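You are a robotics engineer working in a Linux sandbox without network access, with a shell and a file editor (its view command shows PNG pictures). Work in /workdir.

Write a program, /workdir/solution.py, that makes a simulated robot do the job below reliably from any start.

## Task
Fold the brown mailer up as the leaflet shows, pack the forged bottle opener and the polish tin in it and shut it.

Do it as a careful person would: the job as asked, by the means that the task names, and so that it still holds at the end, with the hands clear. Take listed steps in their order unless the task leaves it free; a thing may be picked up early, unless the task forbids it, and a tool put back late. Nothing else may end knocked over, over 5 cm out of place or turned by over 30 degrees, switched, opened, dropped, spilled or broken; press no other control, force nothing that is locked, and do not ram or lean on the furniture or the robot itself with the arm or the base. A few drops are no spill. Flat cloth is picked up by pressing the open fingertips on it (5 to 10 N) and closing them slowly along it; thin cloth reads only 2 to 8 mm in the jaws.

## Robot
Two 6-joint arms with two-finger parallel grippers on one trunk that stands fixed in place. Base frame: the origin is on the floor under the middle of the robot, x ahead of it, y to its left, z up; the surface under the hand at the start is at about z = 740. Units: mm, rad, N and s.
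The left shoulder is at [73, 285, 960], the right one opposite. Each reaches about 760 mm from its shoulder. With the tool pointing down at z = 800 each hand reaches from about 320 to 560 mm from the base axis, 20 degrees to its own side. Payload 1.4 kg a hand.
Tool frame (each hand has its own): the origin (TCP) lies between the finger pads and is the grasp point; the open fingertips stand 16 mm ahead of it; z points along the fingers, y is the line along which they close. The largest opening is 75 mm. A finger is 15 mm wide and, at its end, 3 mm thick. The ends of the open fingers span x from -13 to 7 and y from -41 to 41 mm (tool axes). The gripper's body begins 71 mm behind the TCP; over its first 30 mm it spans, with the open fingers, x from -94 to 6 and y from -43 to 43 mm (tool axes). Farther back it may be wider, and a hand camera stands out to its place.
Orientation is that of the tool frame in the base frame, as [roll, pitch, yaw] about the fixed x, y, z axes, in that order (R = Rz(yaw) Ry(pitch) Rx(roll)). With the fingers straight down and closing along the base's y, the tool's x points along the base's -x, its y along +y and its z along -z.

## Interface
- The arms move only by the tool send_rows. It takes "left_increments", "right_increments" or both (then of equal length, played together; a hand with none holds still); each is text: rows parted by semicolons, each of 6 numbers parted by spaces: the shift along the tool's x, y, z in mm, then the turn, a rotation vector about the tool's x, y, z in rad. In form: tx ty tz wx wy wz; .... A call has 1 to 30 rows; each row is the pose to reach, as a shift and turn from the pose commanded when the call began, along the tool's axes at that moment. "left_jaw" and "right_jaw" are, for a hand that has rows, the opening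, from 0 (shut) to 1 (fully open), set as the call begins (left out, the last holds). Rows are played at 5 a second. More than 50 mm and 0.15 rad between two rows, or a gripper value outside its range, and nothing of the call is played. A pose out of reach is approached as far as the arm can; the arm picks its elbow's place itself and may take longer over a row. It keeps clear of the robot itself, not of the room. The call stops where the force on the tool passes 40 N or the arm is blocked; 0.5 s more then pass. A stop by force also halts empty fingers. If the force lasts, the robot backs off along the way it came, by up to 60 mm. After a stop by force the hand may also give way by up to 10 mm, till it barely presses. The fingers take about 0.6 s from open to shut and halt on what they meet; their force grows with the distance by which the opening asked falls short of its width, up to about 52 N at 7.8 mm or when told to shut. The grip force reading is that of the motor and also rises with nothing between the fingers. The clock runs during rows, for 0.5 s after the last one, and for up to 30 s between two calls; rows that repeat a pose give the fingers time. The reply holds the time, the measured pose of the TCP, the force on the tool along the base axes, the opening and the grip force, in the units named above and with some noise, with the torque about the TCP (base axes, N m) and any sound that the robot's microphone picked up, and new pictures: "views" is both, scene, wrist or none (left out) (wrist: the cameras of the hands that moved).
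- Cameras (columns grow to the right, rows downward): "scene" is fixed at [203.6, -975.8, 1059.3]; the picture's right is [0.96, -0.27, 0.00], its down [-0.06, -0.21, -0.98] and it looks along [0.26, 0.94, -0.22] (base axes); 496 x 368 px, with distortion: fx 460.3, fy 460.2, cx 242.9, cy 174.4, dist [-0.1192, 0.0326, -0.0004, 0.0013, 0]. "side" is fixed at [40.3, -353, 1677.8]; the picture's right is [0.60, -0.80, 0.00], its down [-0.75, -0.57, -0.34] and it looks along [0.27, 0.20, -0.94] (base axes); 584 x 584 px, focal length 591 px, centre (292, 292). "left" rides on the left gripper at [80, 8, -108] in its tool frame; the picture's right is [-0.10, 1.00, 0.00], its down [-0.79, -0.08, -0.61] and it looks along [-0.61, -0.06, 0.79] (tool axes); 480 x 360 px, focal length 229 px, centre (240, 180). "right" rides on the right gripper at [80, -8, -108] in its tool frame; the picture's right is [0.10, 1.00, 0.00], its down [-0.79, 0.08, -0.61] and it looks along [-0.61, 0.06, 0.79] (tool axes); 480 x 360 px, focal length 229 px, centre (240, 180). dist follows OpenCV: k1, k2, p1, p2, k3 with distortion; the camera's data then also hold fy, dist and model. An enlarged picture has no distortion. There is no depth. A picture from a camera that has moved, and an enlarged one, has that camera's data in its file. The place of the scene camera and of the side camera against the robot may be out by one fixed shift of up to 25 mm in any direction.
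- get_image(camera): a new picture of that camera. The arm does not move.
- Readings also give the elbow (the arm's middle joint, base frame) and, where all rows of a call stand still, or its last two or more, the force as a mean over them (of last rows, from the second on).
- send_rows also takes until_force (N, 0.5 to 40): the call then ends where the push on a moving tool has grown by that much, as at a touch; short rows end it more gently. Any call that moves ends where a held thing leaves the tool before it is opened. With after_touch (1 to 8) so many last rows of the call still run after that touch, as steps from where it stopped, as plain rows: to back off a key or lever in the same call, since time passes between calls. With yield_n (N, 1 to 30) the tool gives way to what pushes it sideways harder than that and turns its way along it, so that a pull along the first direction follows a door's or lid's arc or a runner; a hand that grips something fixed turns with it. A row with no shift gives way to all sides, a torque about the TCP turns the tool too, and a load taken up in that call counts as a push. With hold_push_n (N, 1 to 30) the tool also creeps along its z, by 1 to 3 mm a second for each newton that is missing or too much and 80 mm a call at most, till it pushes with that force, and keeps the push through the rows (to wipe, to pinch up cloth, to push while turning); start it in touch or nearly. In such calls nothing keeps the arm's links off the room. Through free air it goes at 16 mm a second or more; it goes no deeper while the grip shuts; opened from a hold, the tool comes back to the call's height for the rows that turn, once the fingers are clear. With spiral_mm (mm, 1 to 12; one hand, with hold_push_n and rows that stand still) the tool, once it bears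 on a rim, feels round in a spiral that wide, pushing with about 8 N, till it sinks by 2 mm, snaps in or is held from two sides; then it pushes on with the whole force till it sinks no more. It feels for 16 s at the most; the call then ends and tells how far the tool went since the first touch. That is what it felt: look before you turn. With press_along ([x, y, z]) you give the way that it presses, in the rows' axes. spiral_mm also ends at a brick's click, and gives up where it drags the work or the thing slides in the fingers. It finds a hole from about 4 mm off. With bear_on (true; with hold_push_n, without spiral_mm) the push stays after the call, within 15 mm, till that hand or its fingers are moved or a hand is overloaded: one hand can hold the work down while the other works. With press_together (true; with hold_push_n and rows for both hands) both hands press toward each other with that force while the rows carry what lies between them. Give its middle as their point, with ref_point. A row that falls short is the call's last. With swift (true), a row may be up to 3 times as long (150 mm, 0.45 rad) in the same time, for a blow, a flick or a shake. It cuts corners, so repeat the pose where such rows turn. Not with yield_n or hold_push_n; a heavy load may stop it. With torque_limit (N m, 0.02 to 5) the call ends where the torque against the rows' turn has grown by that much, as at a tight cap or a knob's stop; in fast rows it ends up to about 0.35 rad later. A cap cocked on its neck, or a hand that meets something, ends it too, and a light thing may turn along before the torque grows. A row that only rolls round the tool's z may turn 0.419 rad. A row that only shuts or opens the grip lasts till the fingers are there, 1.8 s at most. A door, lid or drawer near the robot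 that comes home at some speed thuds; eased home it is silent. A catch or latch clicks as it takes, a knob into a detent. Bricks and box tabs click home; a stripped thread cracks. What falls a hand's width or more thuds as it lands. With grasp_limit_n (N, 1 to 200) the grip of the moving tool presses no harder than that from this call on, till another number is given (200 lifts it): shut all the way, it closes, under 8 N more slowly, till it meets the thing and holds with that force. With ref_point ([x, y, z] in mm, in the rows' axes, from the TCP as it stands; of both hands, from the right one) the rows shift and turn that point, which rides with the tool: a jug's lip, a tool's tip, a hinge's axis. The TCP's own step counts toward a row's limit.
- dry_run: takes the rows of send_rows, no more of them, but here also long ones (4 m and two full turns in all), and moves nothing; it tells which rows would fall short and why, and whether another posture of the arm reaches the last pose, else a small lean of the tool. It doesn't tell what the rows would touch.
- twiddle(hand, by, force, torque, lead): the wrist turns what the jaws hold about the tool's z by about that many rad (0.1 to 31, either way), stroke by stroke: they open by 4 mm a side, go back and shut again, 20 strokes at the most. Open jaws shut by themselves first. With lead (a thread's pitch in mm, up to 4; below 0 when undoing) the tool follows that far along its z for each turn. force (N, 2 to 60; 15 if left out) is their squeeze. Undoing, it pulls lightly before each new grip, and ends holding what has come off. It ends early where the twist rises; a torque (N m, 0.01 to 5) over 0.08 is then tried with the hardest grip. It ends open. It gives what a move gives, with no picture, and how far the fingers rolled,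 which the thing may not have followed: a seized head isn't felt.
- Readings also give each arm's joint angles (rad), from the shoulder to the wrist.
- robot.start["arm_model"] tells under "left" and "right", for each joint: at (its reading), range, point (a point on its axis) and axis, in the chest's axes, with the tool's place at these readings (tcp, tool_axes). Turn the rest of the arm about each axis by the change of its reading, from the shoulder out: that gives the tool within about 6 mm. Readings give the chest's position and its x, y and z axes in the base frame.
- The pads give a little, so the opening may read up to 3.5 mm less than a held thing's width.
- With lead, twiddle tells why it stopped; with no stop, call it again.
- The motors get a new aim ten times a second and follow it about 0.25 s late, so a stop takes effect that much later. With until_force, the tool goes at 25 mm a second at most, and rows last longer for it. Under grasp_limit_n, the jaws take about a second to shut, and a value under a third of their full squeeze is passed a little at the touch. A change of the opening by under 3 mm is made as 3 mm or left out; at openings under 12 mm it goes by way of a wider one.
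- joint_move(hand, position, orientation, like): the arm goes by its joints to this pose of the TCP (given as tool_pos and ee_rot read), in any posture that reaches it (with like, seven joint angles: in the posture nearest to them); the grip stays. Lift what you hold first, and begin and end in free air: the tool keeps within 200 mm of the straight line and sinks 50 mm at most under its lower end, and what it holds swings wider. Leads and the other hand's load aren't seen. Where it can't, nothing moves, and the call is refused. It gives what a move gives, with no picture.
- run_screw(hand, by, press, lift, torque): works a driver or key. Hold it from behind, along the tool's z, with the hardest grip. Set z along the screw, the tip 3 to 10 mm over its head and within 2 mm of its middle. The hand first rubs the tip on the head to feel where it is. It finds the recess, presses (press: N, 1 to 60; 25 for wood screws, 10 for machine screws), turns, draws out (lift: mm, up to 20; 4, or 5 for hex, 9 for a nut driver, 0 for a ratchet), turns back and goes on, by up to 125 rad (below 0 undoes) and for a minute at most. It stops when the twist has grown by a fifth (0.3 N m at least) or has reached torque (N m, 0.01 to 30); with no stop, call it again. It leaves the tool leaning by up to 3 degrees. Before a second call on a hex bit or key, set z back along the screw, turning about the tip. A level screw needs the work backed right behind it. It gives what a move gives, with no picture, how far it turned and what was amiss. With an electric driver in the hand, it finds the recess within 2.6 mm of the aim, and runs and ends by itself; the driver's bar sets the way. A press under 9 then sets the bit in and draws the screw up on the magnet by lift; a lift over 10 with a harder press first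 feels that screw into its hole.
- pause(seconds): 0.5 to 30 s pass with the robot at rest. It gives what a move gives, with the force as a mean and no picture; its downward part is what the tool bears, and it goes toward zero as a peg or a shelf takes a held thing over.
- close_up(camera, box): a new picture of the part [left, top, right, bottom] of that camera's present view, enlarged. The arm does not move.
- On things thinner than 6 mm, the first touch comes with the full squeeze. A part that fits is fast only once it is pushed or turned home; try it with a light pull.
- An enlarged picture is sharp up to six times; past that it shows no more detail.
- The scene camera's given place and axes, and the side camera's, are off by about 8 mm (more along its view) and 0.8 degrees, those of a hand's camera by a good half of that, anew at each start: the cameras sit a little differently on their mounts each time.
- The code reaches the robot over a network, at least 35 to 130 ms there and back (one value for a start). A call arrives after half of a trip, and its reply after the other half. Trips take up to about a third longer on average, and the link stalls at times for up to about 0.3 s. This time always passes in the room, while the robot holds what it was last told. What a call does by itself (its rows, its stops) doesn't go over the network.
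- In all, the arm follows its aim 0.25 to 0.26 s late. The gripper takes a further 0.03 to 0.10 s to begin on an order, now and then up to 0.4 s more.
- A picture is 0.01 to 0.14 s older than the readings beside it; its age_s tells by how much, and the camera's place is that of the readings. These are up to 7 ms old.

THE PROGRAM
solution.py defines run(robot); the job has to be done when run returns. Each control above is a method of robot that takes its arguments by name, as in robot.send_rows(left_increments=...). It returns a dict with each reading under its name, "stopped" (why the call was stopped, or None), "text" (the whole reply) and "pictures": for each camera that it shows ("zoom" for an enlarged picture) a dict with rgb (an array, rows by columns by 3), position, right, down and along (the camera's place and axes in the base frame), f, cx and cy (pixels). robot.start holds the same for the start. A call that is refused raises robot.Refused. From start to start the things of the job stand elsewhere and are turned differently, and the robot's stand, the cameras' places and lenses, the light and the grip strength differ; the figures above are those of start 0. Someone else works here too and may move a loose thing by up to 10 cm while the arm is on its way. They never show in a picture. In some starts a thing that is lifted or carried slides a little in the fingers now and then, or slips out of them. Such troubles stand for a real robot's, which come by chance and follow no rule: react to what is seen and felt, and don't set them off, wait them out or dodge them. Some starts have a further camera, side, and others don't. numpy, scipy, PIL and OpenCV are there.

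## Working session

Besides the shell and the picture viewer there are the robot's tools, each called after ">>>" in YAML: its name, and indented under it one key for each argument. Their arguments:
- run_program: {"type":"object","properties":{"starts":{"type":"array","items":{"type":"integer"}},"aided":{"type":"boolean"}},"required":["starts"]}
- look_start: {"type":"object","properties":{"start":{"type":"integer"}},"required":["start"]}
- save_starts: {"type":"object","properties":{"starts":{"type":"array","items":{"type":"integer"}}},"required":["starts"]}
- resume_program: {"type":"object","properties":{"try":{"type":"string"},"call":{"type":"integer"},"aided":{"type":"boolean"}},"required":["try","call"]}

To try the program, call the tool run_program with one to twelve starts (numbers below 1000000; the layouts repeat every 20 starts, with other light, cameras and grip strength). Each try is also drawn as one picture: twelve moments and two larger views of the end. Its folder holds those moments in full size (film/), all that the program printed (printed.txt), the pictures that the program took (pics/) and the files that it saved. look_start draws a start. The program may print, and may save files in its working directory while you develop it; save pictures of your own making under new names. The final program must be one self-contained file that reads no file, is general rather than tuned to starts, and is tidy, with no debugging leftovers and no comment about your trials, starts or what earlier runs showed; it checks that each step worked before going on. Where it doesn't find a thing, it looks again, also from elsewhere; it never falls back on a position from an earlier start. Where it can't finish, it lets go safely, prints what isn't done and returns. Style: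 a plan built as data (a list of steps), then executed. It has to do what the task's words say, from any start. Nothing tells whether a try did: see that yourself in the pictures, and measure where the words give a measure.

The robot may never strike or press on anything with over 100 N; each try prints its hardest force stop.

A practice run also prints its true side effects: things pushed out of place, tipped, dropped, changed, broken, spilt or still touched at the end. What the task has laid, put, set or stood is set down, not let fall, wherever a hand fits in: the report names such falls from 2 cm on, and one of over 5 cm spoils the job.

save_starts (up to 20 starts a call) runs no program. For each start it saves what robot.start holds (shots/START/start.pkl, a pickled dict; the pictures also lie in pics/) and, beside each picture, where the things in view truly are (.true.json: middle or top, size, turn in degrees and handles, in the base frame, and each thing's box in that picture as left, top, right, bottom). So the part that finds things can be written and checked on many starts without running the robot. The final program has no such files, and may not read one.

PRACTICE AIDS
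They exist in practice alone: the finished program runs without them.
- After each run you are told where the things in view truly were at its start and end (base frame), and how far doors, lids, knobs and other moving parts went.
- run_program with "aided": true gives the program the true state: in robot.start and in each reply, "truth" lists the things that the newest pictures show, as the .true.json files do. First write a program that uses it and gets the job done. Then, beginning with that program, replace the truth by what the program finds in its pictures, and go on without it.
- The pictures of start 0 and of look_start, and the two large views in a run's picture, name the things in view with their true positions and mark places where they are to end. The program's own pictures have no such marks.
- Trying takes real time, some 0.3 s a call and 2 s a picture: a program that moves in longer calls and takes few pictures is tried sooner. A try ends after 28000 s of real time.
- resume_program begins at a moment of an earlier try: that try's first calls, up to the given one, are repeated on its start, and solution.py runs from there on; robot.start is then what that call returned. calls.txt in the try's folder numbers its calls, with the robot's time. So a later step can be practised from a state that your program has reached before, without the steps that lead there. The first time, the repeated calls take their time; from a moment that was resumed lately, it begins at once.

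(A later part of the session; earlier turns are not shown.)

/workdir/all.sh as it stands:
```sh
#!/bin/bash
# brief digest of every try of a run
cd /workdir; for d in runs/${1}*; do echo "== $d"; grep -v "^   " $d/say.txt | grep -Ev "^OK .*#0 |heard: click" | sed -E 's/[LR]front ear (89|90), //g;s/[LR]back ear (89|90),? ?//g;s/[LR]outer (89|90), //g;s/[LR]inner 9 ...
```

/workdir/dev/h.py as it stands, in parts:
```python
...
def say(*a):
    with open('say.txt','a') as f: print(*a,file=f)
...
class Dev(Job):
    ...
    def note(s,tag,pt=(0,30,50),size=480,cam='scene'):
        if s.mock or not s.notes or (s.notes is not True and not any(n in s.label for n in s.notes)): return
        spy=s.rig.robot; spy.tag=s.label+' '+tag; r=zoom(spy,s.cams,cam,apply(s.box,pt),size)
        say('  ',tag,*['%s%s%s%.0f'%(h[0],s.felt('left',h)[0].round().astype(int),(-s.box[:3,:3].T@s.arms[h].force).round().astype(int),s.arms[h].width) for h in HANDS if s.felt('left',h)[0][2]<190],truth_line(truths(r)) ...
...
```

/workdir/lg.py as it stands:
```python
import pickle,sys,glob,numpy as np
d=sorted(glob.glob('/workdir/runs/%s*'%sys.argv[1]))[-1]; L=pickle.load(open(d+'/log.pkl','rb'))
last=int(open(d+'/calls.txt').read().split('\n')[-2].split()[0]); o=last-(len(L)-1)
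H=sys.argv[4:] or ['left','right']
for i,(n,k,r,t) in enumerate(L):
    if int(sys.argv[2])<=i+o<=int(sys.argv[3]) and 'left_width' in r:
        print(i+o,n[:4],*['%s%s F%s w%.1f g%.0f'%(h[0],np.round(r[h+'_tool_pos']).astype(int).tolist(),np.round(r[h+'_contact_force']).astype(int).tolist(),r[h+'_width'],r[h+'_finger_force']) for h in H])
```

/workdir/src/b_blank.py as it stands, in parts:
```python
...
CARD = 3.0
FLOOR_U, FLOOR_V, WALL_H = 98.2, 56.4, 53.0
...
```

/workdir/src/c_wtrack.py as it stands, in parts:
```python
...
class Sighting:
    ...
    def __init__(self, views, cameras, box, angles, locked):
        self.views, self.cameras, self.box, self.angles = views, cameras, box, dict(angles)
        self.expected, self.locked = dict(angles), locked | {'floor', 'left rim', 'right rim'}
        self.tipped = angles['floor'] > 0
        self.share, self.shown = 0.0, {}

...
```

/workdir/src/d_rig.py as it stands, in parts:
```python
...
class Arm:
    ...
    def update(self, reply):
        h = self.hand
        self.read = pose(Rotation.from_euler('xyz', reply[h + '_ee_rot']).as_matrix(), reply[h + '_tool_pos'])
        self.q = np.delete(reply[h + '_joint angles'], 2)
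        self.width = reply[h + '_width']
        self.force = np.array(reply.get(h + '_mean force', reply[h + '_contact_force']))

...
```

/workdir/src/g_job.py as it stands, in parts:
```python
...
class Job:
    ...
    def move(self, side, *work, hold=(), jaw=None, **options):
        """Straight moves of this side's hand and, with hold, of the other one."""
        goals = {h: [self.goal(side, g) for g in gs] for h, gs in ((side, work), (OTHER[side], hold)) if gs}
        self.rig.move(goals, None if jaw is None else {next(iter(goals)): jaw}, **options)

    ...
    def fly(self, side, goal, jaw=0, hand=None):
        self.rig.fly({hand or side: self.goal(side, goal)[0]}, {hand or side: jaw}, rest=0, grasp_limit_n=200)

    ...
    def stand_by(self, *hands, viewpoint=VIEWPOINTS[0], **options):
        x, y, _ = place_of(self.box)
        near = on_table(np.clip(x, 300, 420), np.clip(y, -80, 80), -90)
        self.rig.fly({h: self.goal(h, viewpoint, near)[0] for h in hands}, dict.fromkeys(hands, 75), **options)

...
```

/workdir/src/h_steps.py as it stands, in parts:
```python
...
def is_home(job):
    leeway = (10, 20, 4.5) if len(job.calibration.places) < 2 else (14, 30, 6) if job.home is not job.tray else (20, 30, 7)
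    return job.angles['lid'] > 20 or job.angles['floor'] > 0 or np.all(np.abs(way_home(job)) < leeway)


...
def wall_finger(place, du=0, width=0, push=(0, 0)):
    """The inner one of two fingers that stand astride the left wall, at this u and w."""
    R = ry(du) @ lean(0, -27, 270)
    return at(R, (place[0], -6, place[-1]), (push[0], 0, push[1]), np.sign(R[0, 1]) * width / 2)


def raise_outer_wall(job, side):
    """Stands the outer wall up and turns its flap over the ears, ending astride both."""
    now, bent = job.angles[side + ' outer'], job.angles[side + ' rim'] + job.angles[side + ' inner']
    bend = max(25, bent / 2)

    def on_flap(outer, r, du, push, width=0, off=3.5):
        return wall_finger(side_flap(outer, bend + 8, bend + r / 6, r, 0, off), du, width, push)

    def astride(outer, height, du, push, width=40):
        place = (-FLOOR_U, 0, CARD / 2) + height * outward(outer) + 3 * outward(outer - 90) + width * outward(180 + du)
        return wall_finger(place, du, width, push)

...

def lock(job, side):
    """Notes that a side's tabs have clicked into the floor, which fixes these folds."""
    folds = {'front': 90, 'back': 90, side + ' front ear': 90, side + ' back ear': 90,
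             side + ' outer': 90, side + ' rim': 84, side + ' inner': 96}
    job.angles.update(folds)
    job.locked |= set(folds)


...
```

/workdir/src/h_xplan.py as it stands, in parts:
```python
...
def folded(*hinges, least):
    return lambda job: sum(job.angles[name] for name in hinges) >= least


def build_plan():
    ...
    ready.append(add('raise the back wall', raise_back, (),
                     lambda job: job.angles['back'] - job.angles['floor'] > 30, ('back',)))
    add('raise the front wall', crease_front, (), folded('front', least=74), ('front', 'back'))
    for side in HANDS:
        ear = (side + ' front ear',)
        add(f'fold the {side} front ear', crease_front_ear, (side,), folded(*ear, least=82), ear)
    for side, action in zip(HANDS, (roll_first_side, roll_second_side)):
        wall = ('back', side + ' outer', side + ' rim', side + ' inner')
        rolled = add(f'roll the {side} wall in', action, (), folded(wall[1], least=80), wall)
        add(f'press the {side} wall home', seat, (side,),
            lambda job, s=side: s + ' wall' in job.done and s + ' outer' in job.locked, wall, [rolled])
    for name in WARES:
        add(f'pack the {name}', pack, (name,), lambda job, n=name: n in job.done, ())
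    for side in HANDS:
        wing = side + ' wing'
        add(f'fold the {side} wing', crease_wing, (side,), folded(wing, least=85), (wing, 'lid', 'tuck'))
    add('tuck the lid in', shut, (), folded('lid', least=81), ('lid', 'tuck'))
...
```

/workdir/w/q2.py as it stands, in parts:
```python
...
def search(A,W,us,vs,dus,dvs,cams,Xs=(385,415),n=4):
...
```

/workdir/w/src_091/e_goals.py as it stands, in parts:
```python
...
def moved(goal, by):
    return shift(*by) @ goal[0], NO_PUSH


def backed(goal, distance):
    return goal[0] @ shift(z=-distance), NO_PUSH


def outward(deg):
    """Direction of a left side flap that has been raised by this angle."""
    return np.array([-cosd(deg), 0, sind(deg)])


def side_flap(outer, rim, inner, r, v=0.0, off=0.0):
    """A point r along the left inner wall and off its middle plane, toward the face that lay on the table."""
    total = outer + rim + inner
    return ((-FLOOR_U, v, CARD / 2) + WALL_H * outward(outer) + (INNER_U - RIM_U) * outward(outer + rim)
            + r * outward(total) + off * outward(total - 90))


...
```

```bash
cd /workdir && cat > rd.py <<'EOF'
import re,sys
for run in sys.argv[1].split():
    print('==',run); n=0
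    for l in open(f'runs/{run}/say.txt'):
        w=l.split()
        if not w: continue
        if w[0] in('80','open','upright','over','45','65','pinched','eased','down','held','creased','seated') or (len(sys.argv)>3 and w[0] in sys.argv[3].split()):
            if 'outer' not in l and 'rim' not in l: continue
            hands=re.findall(r'([lr])\[([^\]]*)\]\[([^\]]*)\](\d+)',l)
            hands=[h for h in hands if abs(int(h[1].split()[1]))<25 and abs(int(h[1].split()[0]))>50]
            if not hands: continue
            h=hands[0]; S=h[0].upper()
            g=lambda k:(re.search(r'\b'+k+r' (-?\d+)',l) or [0,'-'])[1]
            print('  %-8s%s[%s][%s]%s o%s r%s i%s ears %s %s f%s b%s'%(w[0],h[0],' '.join(h[1].split()),' '.join(h[2].split()),h[3],g(S+'outer'),g(S+'rim'),g(S+'inner'),g(S+'front ear'),g(S+'back ear'),g('front'),g('back')))
            n+=1
        elif 'roll' in l or 'seat' in l or 'click' in l:
            print(re.sub(r'\s+',' ',re.sub(r"\['.*|err \[[^]]*\]|the force on the tool passed its limit at|\(the read.*",'',l))[:150]); n+=1
        if n>=int(sys.argv[2]): break
EOF
python3 rd.py "093_start0 093_start1 093_start3 093_start8 093_start9 093_start12 093_start19 093_start5" 9
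```

```text
== 093_start0
  80      l[-83 -6 77][2 1 0]0 o83 r39 i22 ears 95 89 f81 b91
  open    l[-94 -6 70][2 1 -9]46 o75 r43 i26 ears 95 89 f81 b91
  upright l[-76 -4 68][13 7 -20]40 o91 r38 i22 ears 96 114 f81 b91
  over    l[-75 -3 56][5 10 -32]40 o91 r58 i33 ears 96 112 f81 b91
 TROUBLE roll_first_side 290 stopped in row 4 (left hand): 40 N 
NOT roll_first_side #0 n=300 t=677 0.76 [364. -28. -88.] back 48/48 Louter 50/51 Lrim 28/38 Linner 32/19 
  80      l[-77 -5 79][1 1 -1]0 o84 r43 i20 ears 95 89 f78 b91
  open    l[-86 -4 74][1 2 -8]46 o86 r38 i19 ears 95 89 f78 b91
  upright l[-79 -5 69][12 5 -17]40 o91 r40 i20 ears 95 114 f78 b91
== 093_start1
  80      l[-79 -5 74][2 0 0]0 o90 r38 i19 ears 95 90 f83 b89
  open    l[-94 -4 60][0 0 -2]46 o74 r55 i30 ears 95 90 f83 b89
  upright l[-81 -5 58][3 0 1]40 o90 r51 i27 ears 95 90 f83 b89
  over    l[-76 -6 43][4 1 -3]40 o90 r80 i36 ears 95 90 f83 b89
  45      l[-79 -5 29][3 1 -5]35 o90 r81 i60 ears 94 90 f83 b89
  65      l[-80 -3 17][1 -1 -2]32 o90 r83 i70 ears 91 91 f83 b89
  pinched l[-90 -3 16][-3 -3 -1]8 o90 r65 i114 ears 90 90 f83 b89
  eased   l[-91 -5 14][-2 -1 -1]9 o90 r70 i110 ears 90 90 f83 b89
  down    l[-89 -4 15][-2 -1 -13]9 o90 r70 i110 ears 90 90 f83 b89
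== 093_start3
  80      l[-84 -5 78][2 1 0]0 o84 r39 i19 ears 95 90 f83 b90
  open    l[-92 -4 72][3 3 -9]45 o78 r41 i22 ears 95 90 f83 b90
  upright l[-77 -3 69][13 7 -20]40 o91 r39 i20 ears 98 114 f83 b90
  over    l[-74 -2 57][5 10 -32]40 o91 r60 i30 ears 97 112 f83 b90
 TROUBLE roll_first_side 263 stopped in row 2 (left hand): 45 N 
NOT roll_first_side #0 n=274 t=633 0.74 [371. -22. -89.] back 48/48 Lfront ear 89/95 Louter 51/51 Lrim 44/37 Linner 10/17 
  80      l[-80 -5 78][1 2 -1]0 o86 r41 i18 ears 95 92 f81 b90
  open    l[-92 -7 65][1 0 -3]46 o79 r49 i22 ears 95 92 f81 b90
  upright l[-82 -7 57][3 1 -1]40 o90 r55 i24 ears 95 92 f81 b90
== 093_start8
  80      l[-83 -5 79][2 1 0]0 o84 r38 i18 ears 95 90 f83 b90
  open    l[-91 -4 73][1 2 -9]46 o76 r42 i23 ears 95 90 f83 b90
 TROUBLE roll_first_side 298 stopped in row 5 (left hand): 40 N 
NOT roll_first_side #0 n=308 t=701 0.70 [369. -19. -89.] back 48/47 Louter 48/49 Lrim 27/31 Linner 24/17 
  80      l[-82 -6 79][2 1 0]0 o88 r34 i17 ears 95 89 f80 b89
  open    l[-96 -5 66][1 2 -3]46 o75 r50 i26 ears 95 90 f80 b89
  upright l[-82 -7 59][4 2 -1]40 o90 r50 i26 ears 95 92 f80 b89
  over    l[-78 -6 43][4 2 -4]40 o90 r71 i47 ears 96 92 f80 b89
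  45      l[-79 -4 30][3 1 -5]35 o90 r68 i73 ears 94 93 f80 b89
== 093_start9
  80      l[-83 -7 77][2 1 0]0 o82 r42 i21 ears 95 90 f83 b90
  open    l[-93 -2 71][3 2 -10]45 o76 r43 i24 ears 95 90 f83 b90
  upright l[-75 0 69][11 6 -18]40 o91 r39 i20 ears 98 112 f82 b90
  over    l[-74 0 55][5 8 -30]40 o91 r60 i30 ears 98 112 f82 b90
 TROUBLE roll_first_side 275 stopped in row 2 (left hand): 49 N 
NOT roll_first_side #0 n=285 t=641 0.75 [366. -25. -88.] back 47/48 Louter 48/50 Lrim 64/34 Linner -13/18 
  80      l[-81 -6 77][2 1 0]0 o87 r38 i19 ears 95 89 f81 b91
  open    l[-88 -6 73][2 1 -9]45 o84 r37 i20 ears 95 89 f81 b92
  upright l[-77 -5 67][16 9 -25]40 o91 r37 i24 ears 97 115 f81 b92
== 093_start12
  80      l[-82 -6 78][2 2 -1]0 o80 r42 i23 ears 95 90 f82 b89
  open    l[-93 -3 71][4 4 -10]46 o76 r42 i26 ears 95 90 f82 b89
  upright l[-76 -2 69][11 7 -18]40 o91 r38 i22 ears 97 113 f82 b89
  over    l[-74 -1 58][5 10 -33]40 o91 r58 i32 ears 97 112 f82 b89
 TROUBLE roll_first_side 294 stopped in row 2 (left hand): 49 N 
NOT roll_first_side #0 n=304 t=692 0.71 [367. -25. -88.] back 47/48 Louter 49/50 Lrim 31/33 Linner 24/20 
  80      l[-80 -5 78][3 1 1]0 o88 r36 i20 ears 95 89 f81 b90
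  open    l[-96 -4 63][0 1 -2]46 o74 r50 i30 ears 95 89 f81 b90
  upright l[-82 -5 58][4 1 -3]40 o90 r50 i27 ears 95 91 f81 b90
== 093_start19
  80      l[-80 -6 79][2 2 -1]0 o80 r44 i23 ears 95 90 f82 b90
  open    l[-91 -4 74][6 6 -10]45 o67 r96 i11 ears 112 90 f83 b90
  upright l[-70 -4 72][6 5 -12]40 o91 r87 i8 ears 127 100 f86 b90
  over    l[-67 -4 59][4 10 -31]40 o91 r96 i-5 ears 128 116 f87 b90
 TROUBLE roll_first_side 277 stopped in row 2 (left hand): 50 N 
NOT roll_first_side #0 n=288 t=665 0.72 [379. -20. -89.] back 47/47 Louter 51/51 Lrim 27/52 Linner 39/10 
  80      l[-78 -6 75][1 0 0]0 o83 r60 i10 ears 94 89 f82 b91
  open    l[-91 -3 68][11 5 -19]46 o38 r111 i8 ears 99 92 f82 b91
  upright l[-82 -1 65][13 6 -19]40 o45 r110 i8 ears 124 143 f83 b91
== 093_start5
  80      l[-81 -6 79][2 1 -1]0 o86 r36 i18 ears 96 89 f83 b90
  open    l[-96 -6 65][0 1 -3]46 o72 r51 i27 ears 96 89 f83 b90
  upright l[-80 -6 60][4 2 -2]40 o90 r50 i25 ears 96 90 f83 b90
  over    l[-76 -6 44][3 2 -2]40 o90 r82 i33 ears 96 91 f83 b90
  45      l[-79 -5 28][2 0 -4]34 o90 r85 i56 ears 94 91 f84 b90
  65      l[-81 -5 16][2 0 -5]31 o90 r90 i63 ears 93 91 f84 b90
  pinched l[-91 -5 16][2 1 -3]8 o90 r68 i112 ears 90 90 f83 b90
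  eased   l[-90 -7 12][0 0 -2]9 o90 r73 i107 ears 90 90 f83 b90
  down    l[-90 -7 12][-1 1 -15]8 o90 r73 i107 ears 90 90 f83 b90
```

```bash
cd /workdir && sed -n 1,60p src/b_blank.py; cat sheet.py; python3 rd.py "093_start1" 40 | tail -31
```

```text
# ---------------------------------------------------------------- the mailer
# Its frame lies on the table under the middle of the floor panel: u to the right, v toward the lid, w up.

CARD = 3.0
FLOOR_U, FLOOR_V, WALL_H = 98.2, 56.4, 53.0
EAR_U, RIM_U, INNER_U, SIDE_END = 94.8, 151.2, 158.0, 208.5
LID_V, TUCK_V, TUCK_END, WING_U = 109.4, 219.0, 265.2, 87.0
SLOTS = [(u * 91.6, v * 29.5) for u in (-1, 1) for v in (-1, 1)]


def mirrored(half):
    return half + [(-u, v) for u, v in reversed(half)]


def build_panels():
    """name: (parent, point on the hinge, hinge axis, outline when flat)."""
    ear = [(EAR_U, 59.6), (143.7, 59.8), (147.3, 63.5), (147.3, 90.3), (122, 105), (EAR_U, 106.8)]
    wing = [(WING_U, 111.5), (94.3, 113.4), (99, 116), (107, 122.3), (116, 133.2), (124.7, 147.8),
            (130.6, 157.6), (130.6, 196), (WING_U, 212)]
    inner = [(INNER_U, -53), (SIDE_END, -50.4), (SIDE_END, -41), (211, -39), (211, -21), (SIDE_END, -19)]
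    inner += [(u, -v) for u, v in reversed(inner)]
    front = [(0, -98.2), (4, -99), (7.5, -101), (10, -104.3), (11.5, -109), (EAR_U, -109), (EAR_U, -FLOOR_V)]
    tuck = [(82, TUCK_V), (82, 244), (80.3, 251.4), (76, 258.3), (68.7, 263.2), (60.4, TUCK_END)]
    panels = {
        'floor': (None, (0, FLOOR_V), (-1, 0), mirrored([(FLOOR_U, -FLOOR_V), (FLOOR_U, FLOOR_V)])),
        'front': ('floor', (0, -FLOOR_V), (-1, 0), mirrored(front)[:-1]),
        'back': ('floor', (0, FLOOR_V), (1, 0), mirrored([(EAR_U, FLOOR_V), (EAR_U, LID_V)])),
        'lid': ('back', (0, LID_V), (1, 0), mirrored([(WING_U, LID_V), (WING_U, TUCK_V)])),
        'tuck': ('lid', (0, TUCK_V), (1, 0), mirrored(tuck))}
    for hand in HANDS:
        s = -SIDE[hand]
        for name, parent, u0, outline in (
                ('front ear', 'front', EAR_U, [(u, -v) for u, v in ear]),
                ('back ear', 'back', EAR_U, ear),
                ('wing', 'lid', WING_U, wing),
                ('outer', 'floor', FLOOR_U, [(FLOOR_U, -57.7), (RIM_U, -57.7), (RIM_U, 57.7), (FLOOR_U, 57.7)]),
                ('rim', hand + ' outer', RIM_U, [(RIM_U, -53.3), (INNER_U, -53), (INNER_U, 53), (RIM_U, 53.3)]),
                ('inner', hand + ' rim', INNER_U, inner)):
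            panels[hand + ' ' + name] = (parent, (s * u0, 0), (0, -s), [(s * u, v) for u, v in outline])
    return panels


PANELS = build_panels()


def panel_frames(angles):
    """For each panel, the motion from its flat place to where these fold angles put it."""
    frames = {}
    for name, (parent, point, axis, _) in PANELS.items():
        R, p = rod((*axis, 0), np.radians(angles.get(name, 0.0))), np.array([*point, CARD / 2])
        frames[name] = (frames[parent] if parent else np.eye(4)) @ pose(R, p - R @ p)
    return frames


def inside(outline, u, v):
    """Which of the points lie within the outline."""
    hit = np.zeros(np.shape(u), bool)
    for (u0, v0), (u1, v1) in zip(outline, outline[1:] + outline[:1]):
        if v0 != v1:
            hit ^= ((v0 > v) != (v1 > v)) & (u < u0 + (v - v0) * (u1 - u0) / (v1 - v0))
import sys,pickle,glob,cv2,numpy as np
def sheet(run,cols=4,sel=None,w=470,cams=None):
    d=sorted(glob.glob('/workdir/runs/%s*'%run))[-1]; L=pickle.load(open(d+'/log.pkl','rb')); ims=[]
    for i,(n,k,r,tag) in enumerate(L):
        if i==0: continue
        for c,p in (r.get('pictures') or {}).items():
            if cams and c not in cams: continue
            im=p['rgb'][:,:,::-1].astype('f4'); im=np.clip(im*125/im.mean()*.85,0,255).astype('u1'); s=w/im.shape[1]; im=cv2.resize(im,None,fx=s,fy=s,interpolation=cv2.INTER_AREA)
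            H=int(w*.75); o=np.zeros((H,w,3),'u1'); a=max(0,(im.shape[0]-H)//2); im=im[a:a+H]; o[:im.shape[0],:im.shape[1]]=im[:,:w]
            cv2.putText(o,'%d %s'%(len(ims),tag),(3,14),0,.5,(0,255,255),1); ims.append(o)
    print(d,len(ims))
    if sel: ims=[ims[i] for i in sel if -len(ims)<=i<len(ims)]
    while len(ims)%cols: ims.append(ims[0]*0)
    cv2.imwrite('/workdir/w/o.png',np.vstack([np.hstack(ims[i:i+cols]) for i in range(0,len(ims),cols)]))
if __name__=='__main__':
    a=sys.argv; sheet(a[1],int(a[2]) if len(a)>2 else 4,list(eval(a[3])) if len(a)>3 and a[3] else None,int(a[4]) if len(a)>4 else 400,a[5].split(',') if len(a)>5 else None)
  45      l[-77 -7 26][5 2 -1]35 o89 r60 i85 ears 89 90 f82 b89
  65      l[-80 -6 13][-1 -1 0]32 o88 r57 i96 ears 89 91 f82 b89
  pinched l[-91 -5 13][-2 -2 0]8 o90 r69 i111 ears 90 90 f83 b89
  eased   l[-90 -1 15][-4 -3 -1]9 o90 r69 i111 ears 90 90 f83 b89
  down    l[-90 0 16][-1 2 -12]9 o90 r69 i111 ears 90 90 f83 b89
NOT roll_first_side #0 n=296 t=670 0.75 [395. -13. -90.] back 46/46 Lfront ear 97/87 Louter 49/51 Lrim 46/43 Linner 61/62 
  over    l[-77 -8 40][3 1 -2]40 o90 r50 i72 ears 96 91 f83 b90
  45      l[-79 -9 27][1 0 -3]33 o90 r59 i83 ears 93 91 f82 b91
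  65      l[-81 -7 15][1 1 -2]31 o90 r64 i90 ears 93 91 f82 b91
  pinched l[-91 -7 14][2 1 -1]9 o90 r68 i112 ears 90 90 f83 b90
  eased   l[-91 -4 15][-1 0 -5]8 o90 r69 i111 ears 90 90 f83 b90
  down    l[-91 -3 15][-1 1 -15]8 o90 r69 i111 ears 90 90 f83 b90
  45      l[-78 -6 26][5 1 0]35 o90 r58 i86 ears 90 90 f82 b91
  65      l[-81 -5 16][2 3 -2]30 o90 r63 i92 ears 90 90 f82 b91
  pinched l[-91 -3 15][0 0 0]9 o90 r69 i111 ears 90 90 f83 b90
  eased   l[-91 -1 15][-3 -3 -2]9 o90 r69 i111 ears 90 90 f83 b90
  down    l[-91 -1 15][2 4 -14]9 o90 r69 i111 ears 90 90 f83 b91
NOT roll_first_side #1 n=345 t=741 0.75 [390. -15. -89.] back 48/47 Lfront ear 98/88 Louter 50/51 Lrim 44/43 Linner 59/63 
  over    l[-78 -8 41][3 2 -2]40 o90 r50 i71 ears 96 90 f83 b90
  45      l[-79 -9 27][4 1 -2]35 o90 r60 i84 ears 94 90 f82 b90
  65      l[-82 -6 15][1 -1 0]30 o90 r63 i93 ears 90 90 f82 b90
  pinched l[-93 -6 13][1 0 0]9 o90 r68 i112 ears 90 90 f83 b90
  eased   l[-93 -6 13][0 0 -1]9 o90 r70 i110 ears 90 90 f83 b90
  down    l[-93 -5 12][0 3 -11]9 o90 r70 i110 ears 90 90 f83 b90
  45      l[-80 -7 24][2 0 1]35 o89 r59 i87 ears 89 91 f82 b91
  65      l[-81 -5 15][1 -1 -2]30 o90 r64 i91 ears 91 91 f82 b91
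  pinched l[-92 -5 13][-2 -2 1]9 o90 r68 i112 ears 90 90 f83 b90
  eased   l[-90 -2 15][-4 -3 -2]9 o90 r68 i112 ears 90 90 f83 b90
  down    l[-91 -2 15][0 2 -14]9 o90 r68 i112 ears 90 90 f83 b90
NOT roll_first_side #2 n=394 t=812 0.76 [389. -16. -88.] back 48/47 Lfront ear 98/88 Louter 50/51 Lrim 41/43 Linner 65/63 
  over    l[-77 -8 42][3 2 -1]40 o89 r51 i72 ears 94 90 f82 b91
```

```bash
cd /workdir && python3 rd.py "093_start5" 60 | sed -n 11,42p; for s in 0 1 3 5 8 9 12 19; do echo $s $(grep -E "crease_front_ear r|seat l" runs/093_start$s/say.txt | grep -oE "(ear r|seat l) #. n=[0-9]+"); done; for s in 0 1 3 5 8 9 12 19; do ./all.sh 093_start$s | sed '/roll_/,$d' | grep -v "^NOT park . #0 n=[0-9]*$"; done
```

```text
  45      l[-77 -10 23][4 2 -2]36 o90 r73 i106 ears 90 90 f83 b90
  65      l[-80 -8 14][1 0 -2]32 o90 r76 i104 ears 90 90 f83 b90
  pinched l[-92 -7 12][-1 -1 0]8 o90 r75 i105 ears 90 90 f83 b90
  eased   l[-91 -4 14][-2 -1 -4]9 o90 r75 i105 ears 90 90 f83 b90
  down    l[-91 -3 13][0 1 -12]9 o90 r79 i101 ears 90 90 f83 b90
OK roll_first_side #0 n=310 t=685 0.71 [375. -15. -93.] back 84/83 Lfront ear 76/90 Louter 89/90 Lrim 60/78 Linner 117/101 
 ~~ 313 heard: click, click 
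OK seat l #0 n=320 t=706 0.72 [375. -15. -93.] Lrim 84/93 Linner 96/87 
  80      r[81 -5 78][-3 1 0]0 o80 r41 i25 ears 95 90 f88 b87
  open    r[93 12 77][-3 -2 -7]46 o69 r64 i26 ears 95 90 f88 b87
  upright r[71 10 75][-5 0 -8]40 o91 r66 i24 ears 95 93 f88 b87
  over    r[66 11 58][-4 6 -26]40 o91 r98 i26 ears 94 94 f88 b87
 TROUBLE roll_second_side 337 stopped in row 3 (right hand): 45 N 
NOT roll_second_side #0 n=349 t=760 0.70 [375. -14. -92.] Lrim 84/92 Linner 96/87 Router 51/52 Rrim 38/57 Rinner 42/21 
  80      r[75 -5 70][0 0 0]0 o76 r66 i22 ears 93 91 f88 b87
  open    r[77 -4 74][-8 6 -21]45 o53 r90 i28 ears 132 130 f89 b88
  upright r[73 -3 69][-6 4 -12]39 o56 r89 i28 ears 148 145 f89 b88
  over    r[71 -4 55][-3 11 -33]40 o56 r90 i28 ears 152 149 f89 b88
 TROUBLE roll_second_side 365 stopped in row 2 (right hand): 44 N 
NOT roll_second_side #1 n=377 t=810 0.70 [376. -13. -93.] Lrim 84/92 Linner 96/87 Router 50/52 Rrim 37/57 Rinner 42/21 
  80      r[73 -5 70][0 -1 1]0 o75 r67 i22 ears 95 91 f89 b88
  open    r[75 -4 75][-7 5 -18]45 o52 r87 i31 ears 123 121 f89 b88
  upright r[72 -3 69][-6 4 -13]40 o56 r86 i31 ears 142 138 f89 b88
  over    r[68 -3 56][-5 10 -36]40 o57 r86 i31 ears 147 143 f89 b88
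 TROUBLE roll_second_side 393 stopped in row 2 (right hand): 45 N 
NOT roll_second_side #2 n=405 t=859 0.70 [376. -13. -92.] Lrim 84/92 Linner 96/87 Router 52/52 Rrim 39/57 Rinner 40/21 
  80      r[74 -6 71][1 -4 1]0 o75 r66 i22 ears 95 91 f89 b88
  open    r[78 -6 72][-12 9 -22]45 o49 r94 i26 ears 141 137 f90 b89
  upright r[75 -6 68][-7 4 -12]40 o52 r93 i26 ears 153 149 f90 b89
  over    r[72 -6 55][-4 9 -32]40 o52 r94 i25 ears 156 152 f90 b89
 TROUBLE roll_second_side 421 stopped in row 2 (right hand): 51 N 
NOT roll_second_side #3 n=433 t=909 0.72 [375. -12. -92.] Lrim 84/92 Linner 96/87 Router 51/52 Rrim 40/57 Rinner 40/21 
0 ear r #0 n=270
1 ear r #0 n=241
3 ear r #0 n=243
5 ear r #0 n=253 seat l #0 n=320
8 ear r #0 n=282
9 ear r #0 n=255
12 ear r #0 n=274
19 ear r #0 n=257
== runs/093_start0
 TROUBLE bring_home 38 stopped in row 4 (left hand): 40 N ['bring_home:1472', 'drag_blank:1510']
== runs/093_start1
NOT bring_home #0 n=20 0.90 [328 9 -93.]
OK bring_home #1 n=30 0.90 [309 3 -91.]
== runs/093_start3
NOT bring_home #0 n=22 0.91 [317 -15 -92.]
OK bring_home #1 n=32 0.88 [310 -3 -91.]
== runs/093_start5
== runs/093_start8
 TROUBLE park t 33 the left hand does not reach [709 207 793.] ['park:1389', 'pick_up:1355']
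NOT park t #0 n=39 tin [720 207 3.] true [710.0, 210.0, 750.0] 165.0 0
NOT park t #1 n=56
== runs/093_start9
== runs/093_start12
== runs/093_start19
```

```bash
cd /workdir && cp -r src w/src_093 && python3 - <<'EOF'
import re
p='src/h_steps.py'; s=open(p).read()
a=s.index("def raise_outer_wall"); b=s.index("def lock(job")
s=s[:a]+'''def astride(outer, height, du, width, push=(0, 0)):
    """The outer one of the two fingers bears on the left outer wall, that far from its hinge."""
    on_wall = (-FLOOR_U, 0, CARD / 2) + height * outward(outer) + 4 * outward(outer - 90)
    return wall_finger(on_wall + width * outward(180 + du), du, width, push)


def crease_outer_wall(job, side):
    """Pushes the outer wall up by its flap, so that it springs back to about half way."""
    now, bend = job.angles[side + ' outer'], max(25, (job.angles[side + ' rim'] + job.angles[side + ' inner']) / 2)

    def on_flap(outer, r, du, push, off=3.5):
        return wall_finger(side_flap(outer, bend + 8, bend + r / 6, r, 0, off), du, 0, push)

    raising = [on_flap(outer, *rest) for outer, *rest in (
        (10, 3, -45, (4.5, 2)), (25, 3, -45, (4.5, 2)), (45, 4, -40, (4, 1)), (65, 9, -35, (3, 0)), (83, 18, -35, (3, 0)))
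        if outer > now - 5]
    start = on_flap(max(now - 15, 0), 4, -40, (0, 0), off=12)
    if now < 12:
        start = wall_finger((-212, 14), -45)
        raising[:0] = wall_finger((-190, 8), -45), wall_finger((-168, 6), -45), wall_finger((-162, 6), -45, 0, (4.5, 0))
    job.fly(side, moved(start, (-13, 0, 46)))
    job.move(side, start, step=15, rest=0)
    job.move(side, *raising, step=6, rest=4)
    job.note('80')
    job.move(side, wall_finger((-175, 70), -50), step=15, rest=0)


def roll(job, side):
    """Stands the outer wall up, creases the rim down on the ears, turns the inner wall in and pinches it to the outer one."""
    clicks, rolled, start = job.rig.clicks, False, moved(astride(50, 38, -50, 48), (-55, 0, 0))
    if job.angles[side + ' outer'] < 38:
        crease_outer_wall(job, side)
    else:
        job.fly(side, backed(start, 50), 48)
    job.move(side, start, jaw=48, step=15)
    job.note('open')
    job.move(side, astride(50, 38, -50, 48), astride(70, 37, -50, 48, (2, 0)), astride(89, 33, -50, 48, (4, 0)), step=8)
    job.note('upright')
    job.move(side, astride(89, 42, -50, 22, (4, 0)), jaw=22, rest=2)
    job.note('narrow')
    job.move(side, astride(89, 36, -50, 22, (4, -10)), step=3, rest=5)
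    job.note('creased')
    job.move(side, astride(89, 30, -35, 22, (3, -6)), step=4)
    job.note('45')
    job.move(side, astride(89, 22, -18, 22, (3, -3)), astride(89, 13, 0, 22, (2, 0)), step=5)
    job.note('65')
    for eased in (8.8, 10):
        job.move(side, wall_finger((-92, 13), push=(1, 2)), jaw=0, rest=5)
        job.note('pinched')
        rolled = 6 < job.arms[side].width < 12
        if not rolled:
            break
        job.move(side, wall_finger((-95, 14), push=(0, -3)), jaw=eased, rest=5)
        job.note('eased')
        job.move(side, wall_finger((-95, 10), push=(0, -4)), step=4, rest=3)
        job.note('down')
        if job.rig.clicks > clicks:
            break
        job.move(side, wall_finger((-83, 16), 0, 17), jaw=17, rest=3)
    job.move(side, wall_finger((-95, 24)), jaw=30, rest=4)
    job.move(side, backed(wall_finger((-95, 24)), 60), rest=0)
    job.stand_by(side, rest=0)
    if rolled:
        job.angles.update({side + ' outer': 90, side + ' rim': 84, side + ' inner': 96})
    if job.rig.clicks > clicks:
        lock(job, side)


'''+s[b:]
s=s.replace("job.angles['floor'] > 0 or","job.angles['floor'] > 5 or")
open(p,'w').write(s)
p='src/c_wtrack.py'; s=open(p).read()
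s=s.replace("self.tipped = angles['floor'] > 0","self.tipped = angles['floor'] > 5")
open(p,'w').write(s)
p='src/h_xplan.py'; s=open(p).read()
s=s.replace("folded(wall[1], least=80)","folded(wall[1], least=70)")
open(p,'w').write(s)
EOF
sed -i "s/'80','open','upright','over'/'80','open','upright','narrow','over'/" rd.py; ./mk.sh dev/all.py; cat dev/all.py; cat dev/mock.py | head -70; time python3 dev/mock.py roll
```

```text
def main(job):
    job.notes=['shut','roll']
    execute(job,build_plan())
"""Kinematic stand-in for the robot: lints a dev program for reach and clearances."""
import sys,pickle,glob,runpy,os,numpy as np
from scipy.spatial.transform import Rotation
G=runpy.run_path('/workdir/solution.py'); globals().update({k:v for k,v in G.items() if not k.startswith('__')})
exec(open('/workdir/dev/clear.py').read())
Dev.felt=lambda s,side,hand=None:(np.zeros(3),np.array([20.,0,0]))
class Mock:
    is_mock=True
    class Refused(Exception): pass
    def __init__(s,r):
        s.q={h:np.delete(r[h+'_joint angles'],2) for h in HANDS}; s.T={h:fk(h,s.q[h]) for h in HANDS}; s.w={h:r[h+'_width'] for h in HANDS}; s.n=0; s.t=0; s.start=s.reply(); s.job=None
    def reply(s):
        r={'stopped':None,'text':'click','pictures':{},'t':s.t}
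        for h in HANDS:
            r.update({h+'_tool_pos':s.T[h][:3,3],h+'_ee_rot':Rotation.from_matrix(s.T[h][:3,:3]).as_euler('xyz'),h+'_joint angles':np.insert(s.q[h],2,0),h+'_width':s.w[h],h+'_contact_force':[0,0,0],h+'_finger_force':0})
        return r
    def send_rows(s,**k):
        s.n+=1; rows={h:[np.array(x.split(),float) for x in k[h+'_increments'].split(';')] for h in HANDS if h+'_increments' in k}
        T0=dict(s.T); worst={}; job=s.job; f=sys._getframe()
        while f and f.f_code.co_name!='play': f=f.f_back
        plan,first=f.f_locals['rows'],0; names=[]
        while f:
            if 'solution' in f.f_code.co_filename: names.append('%s:%d'%(f.f_code.co_name,f.f_lineno))
            f=f.f_back
        for h in rows:
            if h+'_jaw' in k: s.w[h]=max(2.2,k[h+'_jaw']*75)
        for i in range(len(next(iter(rows.values())))):
            s.t+=.2; C={}
            for h in rows:
                T=T0[h]@pose(rotv(rows[h][i][3:]),rows[h][i][:3]); d=inv(s.T[h])@T
                if np.linalg.norm(d[:3,3])>50 or np.linalg.norm(logr(d[:3,:3]))>.15: print(s.n,'ROW TOO LONG',h,i)
                s.T[h]=T; q,e=ik(h,T,s.q[h]); s.q[h]=plan[h][first+i][0]
                if e>1 or joint_room(q)<0.03: worst['reach '+h]=-round(e)
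                if job.box is not None and not getattr(job,'blind',0):
                    c=clear(inv(job.box)@job.arms[h].tool(s.q[h]),s.w[h],job.angles,tips=False)
                    if c[0]<2 and c[1]!='finger': key='%s %s/%s'%(h[0],c[1],c[2]); worst[key]=min(worst.get(key,99),c[0])
            S={h:spheres(h,ik(h,s.T[h],s.q[h])[0],s.w[h]) for h in HANDS}
            for name,d in [('arms',gap(S['left'],S['right']))]+[('plate '+h,plate_gap(S[h])) for h in rows]:
                if d<(26 if name=='arms' else 15): worst[name]=min(worst.get(name,99),round(d))
        s.t+=.6
        for key,v in worst.items():
            K=(' '.join(n for n in names[::-1] if n.split(':')[0] not in('play','move','fly','do','main','run','move_both','fly_both','slide')),key.replace('left ','L').replace('right ','R')); FOUND.setdefault(K,{})[CASE]=v
        return s.reply()
    def __getattr__(s,n): return lambda **k:s.reply()

FOUND={}
r=pickle.load(open('/workdir/shots/0/start.pkl','rb'))
os.makedirs('/tmp/m',exist_ok=True); os.chdir('/tmp/m')
only=sys.argv[1].split(',') if len(sys.argv)>1 and sys.argv[1] else None
CASES=eval(sys.argv[2]) if len(sys.argv)>2 else [(288,390,-12,0,0),(305,410,14,0,0),(296,400,0,25,6),(296,400,0,-25,-6)]
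for CASE,(x0,far,dx,dy,dyaw) in enumerate(CASES):
    m=Mock(r); job=Dev(m); m.job=job; job.mock=True; job.tray=on_table(far,0,-90); job.home=on_table(x0,0,-90); job.front=x0-130; job.box=job.home
    FOUND_=dict(FOUND); job.blind=1; job.stand_by(*HANDS); job.blind=0; FOUND.clear(); FOUND.update(FOUND_)
    for step in build_plan():
        if step.action in (calibrate,locate,park,drag_blank,pack): continue
        job.box=on_table((far if job.angles['back']>20 else x0)+dx,dy,-90+dyaw)
        skip=only and not any(o in step.action.__name__ for o in only); job.blind=skip; before=dict(FOUND)
        try: step.action(job,*step.args)
        except Failed as e:
            import traceback; FOUND.setdefault((' '.join(f'{f.name}:{f.lineno}' for f in traceback.extract_tb(e.__traceback__)[1:-3]),'FAILED '+str(e)[:40]),{})[CASE]=0
            if step.action is lift_side_flap: job.angles.update({step.args[0]+' rim':5,step.args[0]+' inner':22})
        job.look()
        if step.action is lift_side_flap: job.angles[step.args[0]+' inner']=28
        if step.action is crease_rim: job.angles.update({step.args[0]+' rim':20,step.args[0]+' inner':25})
        if step.action is raise_back: job.angles['back']=42
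        if skip: FOUND.clear(); FOUND.update(before)
last=None
for (where,key),v in FOUND.items():
    print('' if where==last else '\n'+where,'|',key,','.join('%d'%v[c] if c in v else '.' for c in range(len(CASES))),end=''); last=where
print()

real	0m22.670s
user	0m22.696s
sys	0m0.076s
```

```bash
cd /workdir && sed -n '1505,1512p' runs/093_start0/solution.py; grep -n "" runs/093_start0/say.txt | sed -n 1,30p | cut -c1-170; python3 lg.py 093_start0 33 40
```

```text
    for hand, T in poses(path[0], 60).items():
        rig.fly({hand: T}, {hand: 0}, rest=0, grasp_limit_n=200)
    rig.move({h: [T] for h, T in poses(path[0], 8).items()}, rest=0)
    rig.bear(poses(path[0]), 5, newtons)
    for part in [*np.array_split(range(1, n + 1), 1 + n // 4), [n], [n]]:
        rig.move({h: [sliding(h, i) for i in part] for h in HANDS}, rest=1)
        rig.feel(*HANDS)
        say('    lag', *[np.r_[job.arms[h].lag()[:2] - leads[h][:2], job.arms[h].trim[2], job.arms[h].push()].round() for h in HANDS])
1:OK  calibrate #0 n=9 t=27 off [-8.8 -1.   0.3] 0.78 [ 254. -147. -120.] err [ 0. -0.  0.]
2:OK  locate o #0 n=10 t=31 opener [ 539. -344.   43.] true [541.0, -354.0, 750.0] -134.0 0
3:OK  locate t #0 n=11 t=34 tin [392. 157.  96.] true [397.0, 161.0, 750.0] -173.0 0
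4:NOT park t #0 n=28 t=60
5:OK  locate t #0 n=29 t=62 tin [388. 372.   6.] true [399.0, 373.0, 750.0] -173.0 0
6:    lag [-6.  9.  2. -2.  6. -8.] [  9.   4.   1.   3.   5. -10.]
7:    lag [-9.  8.  3. -4.  7. -9.] [  3.   1.   1.   4.   5. -10.]
8:    lag [-4.  5.  3. -5.  7. -7.] [ -1.  -2.   2.   4.   4. -12.]
9:  !! 38 stopped in row 4 (left hand): the force on the tool passed its limit at 40 N (the readings []
10:  TROUBLE bring_home 38 stopped in row 4 (left hand): the force on the tool passed its limit at 40 N (the readings are from after the  ['bring_home:1472', 'drag_blank:
11:OK  bring_home #0 n=47 t=94 0.87 [ 283.  -51. -100.] err [-0.3 -1.6  0. ]
12:OK  calibrate #0 n=58 t=132 0.90 [283. -49. -99.] err [-0.3  0.8  0.3]
13:OK  lift_side_flap l #0 n=73 t=162 0.89 [283. -54. -98.] err [0.1 0.2 0.1] Lrim 1/0 Linner 16/17
14:OK  crease_rim l #0 n=94 t=204 0.83 [282. -66. -98.] err [0.  0.4 0.1] Lrim 28/29 Linner 19/18
15:    lag [-2. 12. -0. -1.  6. -8.] [  8.   6.   0.   3.   5. -10.]
16:    lag [-5. 10. -0. -1.  8. -8.] [  4.   0.   0.   4.   4. -10.]
17:    lag [-6. 10. -0. -3.  9. -7.] [  1.  -1.   0.   4.   4. -10.]
18:    lag [-7. 12.  0. -4.  9. -5.] [  1.  -1.   0.   4.   4. -10.]
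19:    lag [-7. 11. -0. -5.  9. -3.] [  1.  -1.   0.   4.   4. -11.]
20:OK  bring_home #0 n=106 t=223 0.83 [292.  -8. -92.] err [-0.5  0.8  0.2]
21:OK  lift_side_flap r #0 n=121 t=254 0.83 [291.  -9. -92.] err [-0.1  0.8  0.2] Rrim -1/0 Rinner 18/16
22:OK  crease_rim r #0 n=142 t=297 0.79 [290.  -1. -92.] err [0.3 0.1 0.1] Rrim 30/26 Rinner 24/18
23:OK  lift_back_ear l #0 n=157 t=325 0.72 [291.  -0. -92.] err [0.7 0.7 0.4] Lback ear 29/26 Router -17/1 Rinner 30/18
24:OK  crease_back_ear l #0 n=171 t=360 0.85 [291.  -0. -92.] err [ 0.7 -0.4  0.3] Lback ear 88/90
25:OK  lift_back_ear r #0 n=186 t=390 0.86 [291.   0. -92.] err [0.4 0.3 0.1] Rback ear 26/23
26:OK  crease_back_ear r #0 n=200 t=426 0.86 [291.  -0. -92.] err [0.2 0.3 0.3] Rback ear 92/92
27:OK  raise_back #0 n=213 t=465 0.85 [398.  -5. -92.] err [-0.9  0.9  0.1] back 46/46
28:OK  crease_front #0 n=233 t=524 0.72 [384. -17. -92.] err [-0.6  1.3  0.2] front 83/81 back 39/38
29:OK  crease_front_ear l #0 n=252 t=575 0.75 [383. -18. -92.] err [-1.3  0.7  0.1] Lfront ear 96/95
30:OK  crease_front_ear r #0 n=270 t=625 0.76 [383. -18. -92.] err [-1.   1.   0.1] Rfront ear 93/96
33 send l[348, -9, 761] F[0, 0, 10] w0.0 g36 r[356, -324, 758] F[-2, 0, 8] w0.0 g35
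34 send l[348, -8, 760] F[0, 0, 13] w0.0 g36 r[355, -323, 758] F[4, -1, 11] w0.0 g34
35 send l[339, 35, 759] F[1, -7, 18] w0.0 g36 r[379, -278, 758] F[0, -4, 10] w0.0 g34
36 send l[327, 82, 760] F[2, -8, 18] w0.0 g36 r[413, -223, 759] F[-5, -4, 9] w0.0 g34
37 send l[312, 116, 760] F[3, -8, 17] w0.0 g36 r[435, -180, 759] F[-3, -4, 8] w0.0 g34
38 send l[312, 127, 763] F[0, -1, 10] w0.2 g0 r[442, -165, 761] F[6, 2, 0] w0.0 g34
39 send l[312, 127, 763] F[1, 0, 9] w0.1 g1 r[441, -165, 761] F[2, 1, 0] w0.0 g34
40 send l[315, 128, 763] F[-1, 1, 10] w10.0 g0 r[441, -164, 761] F[1, 0, 2] w0.0 g34
```

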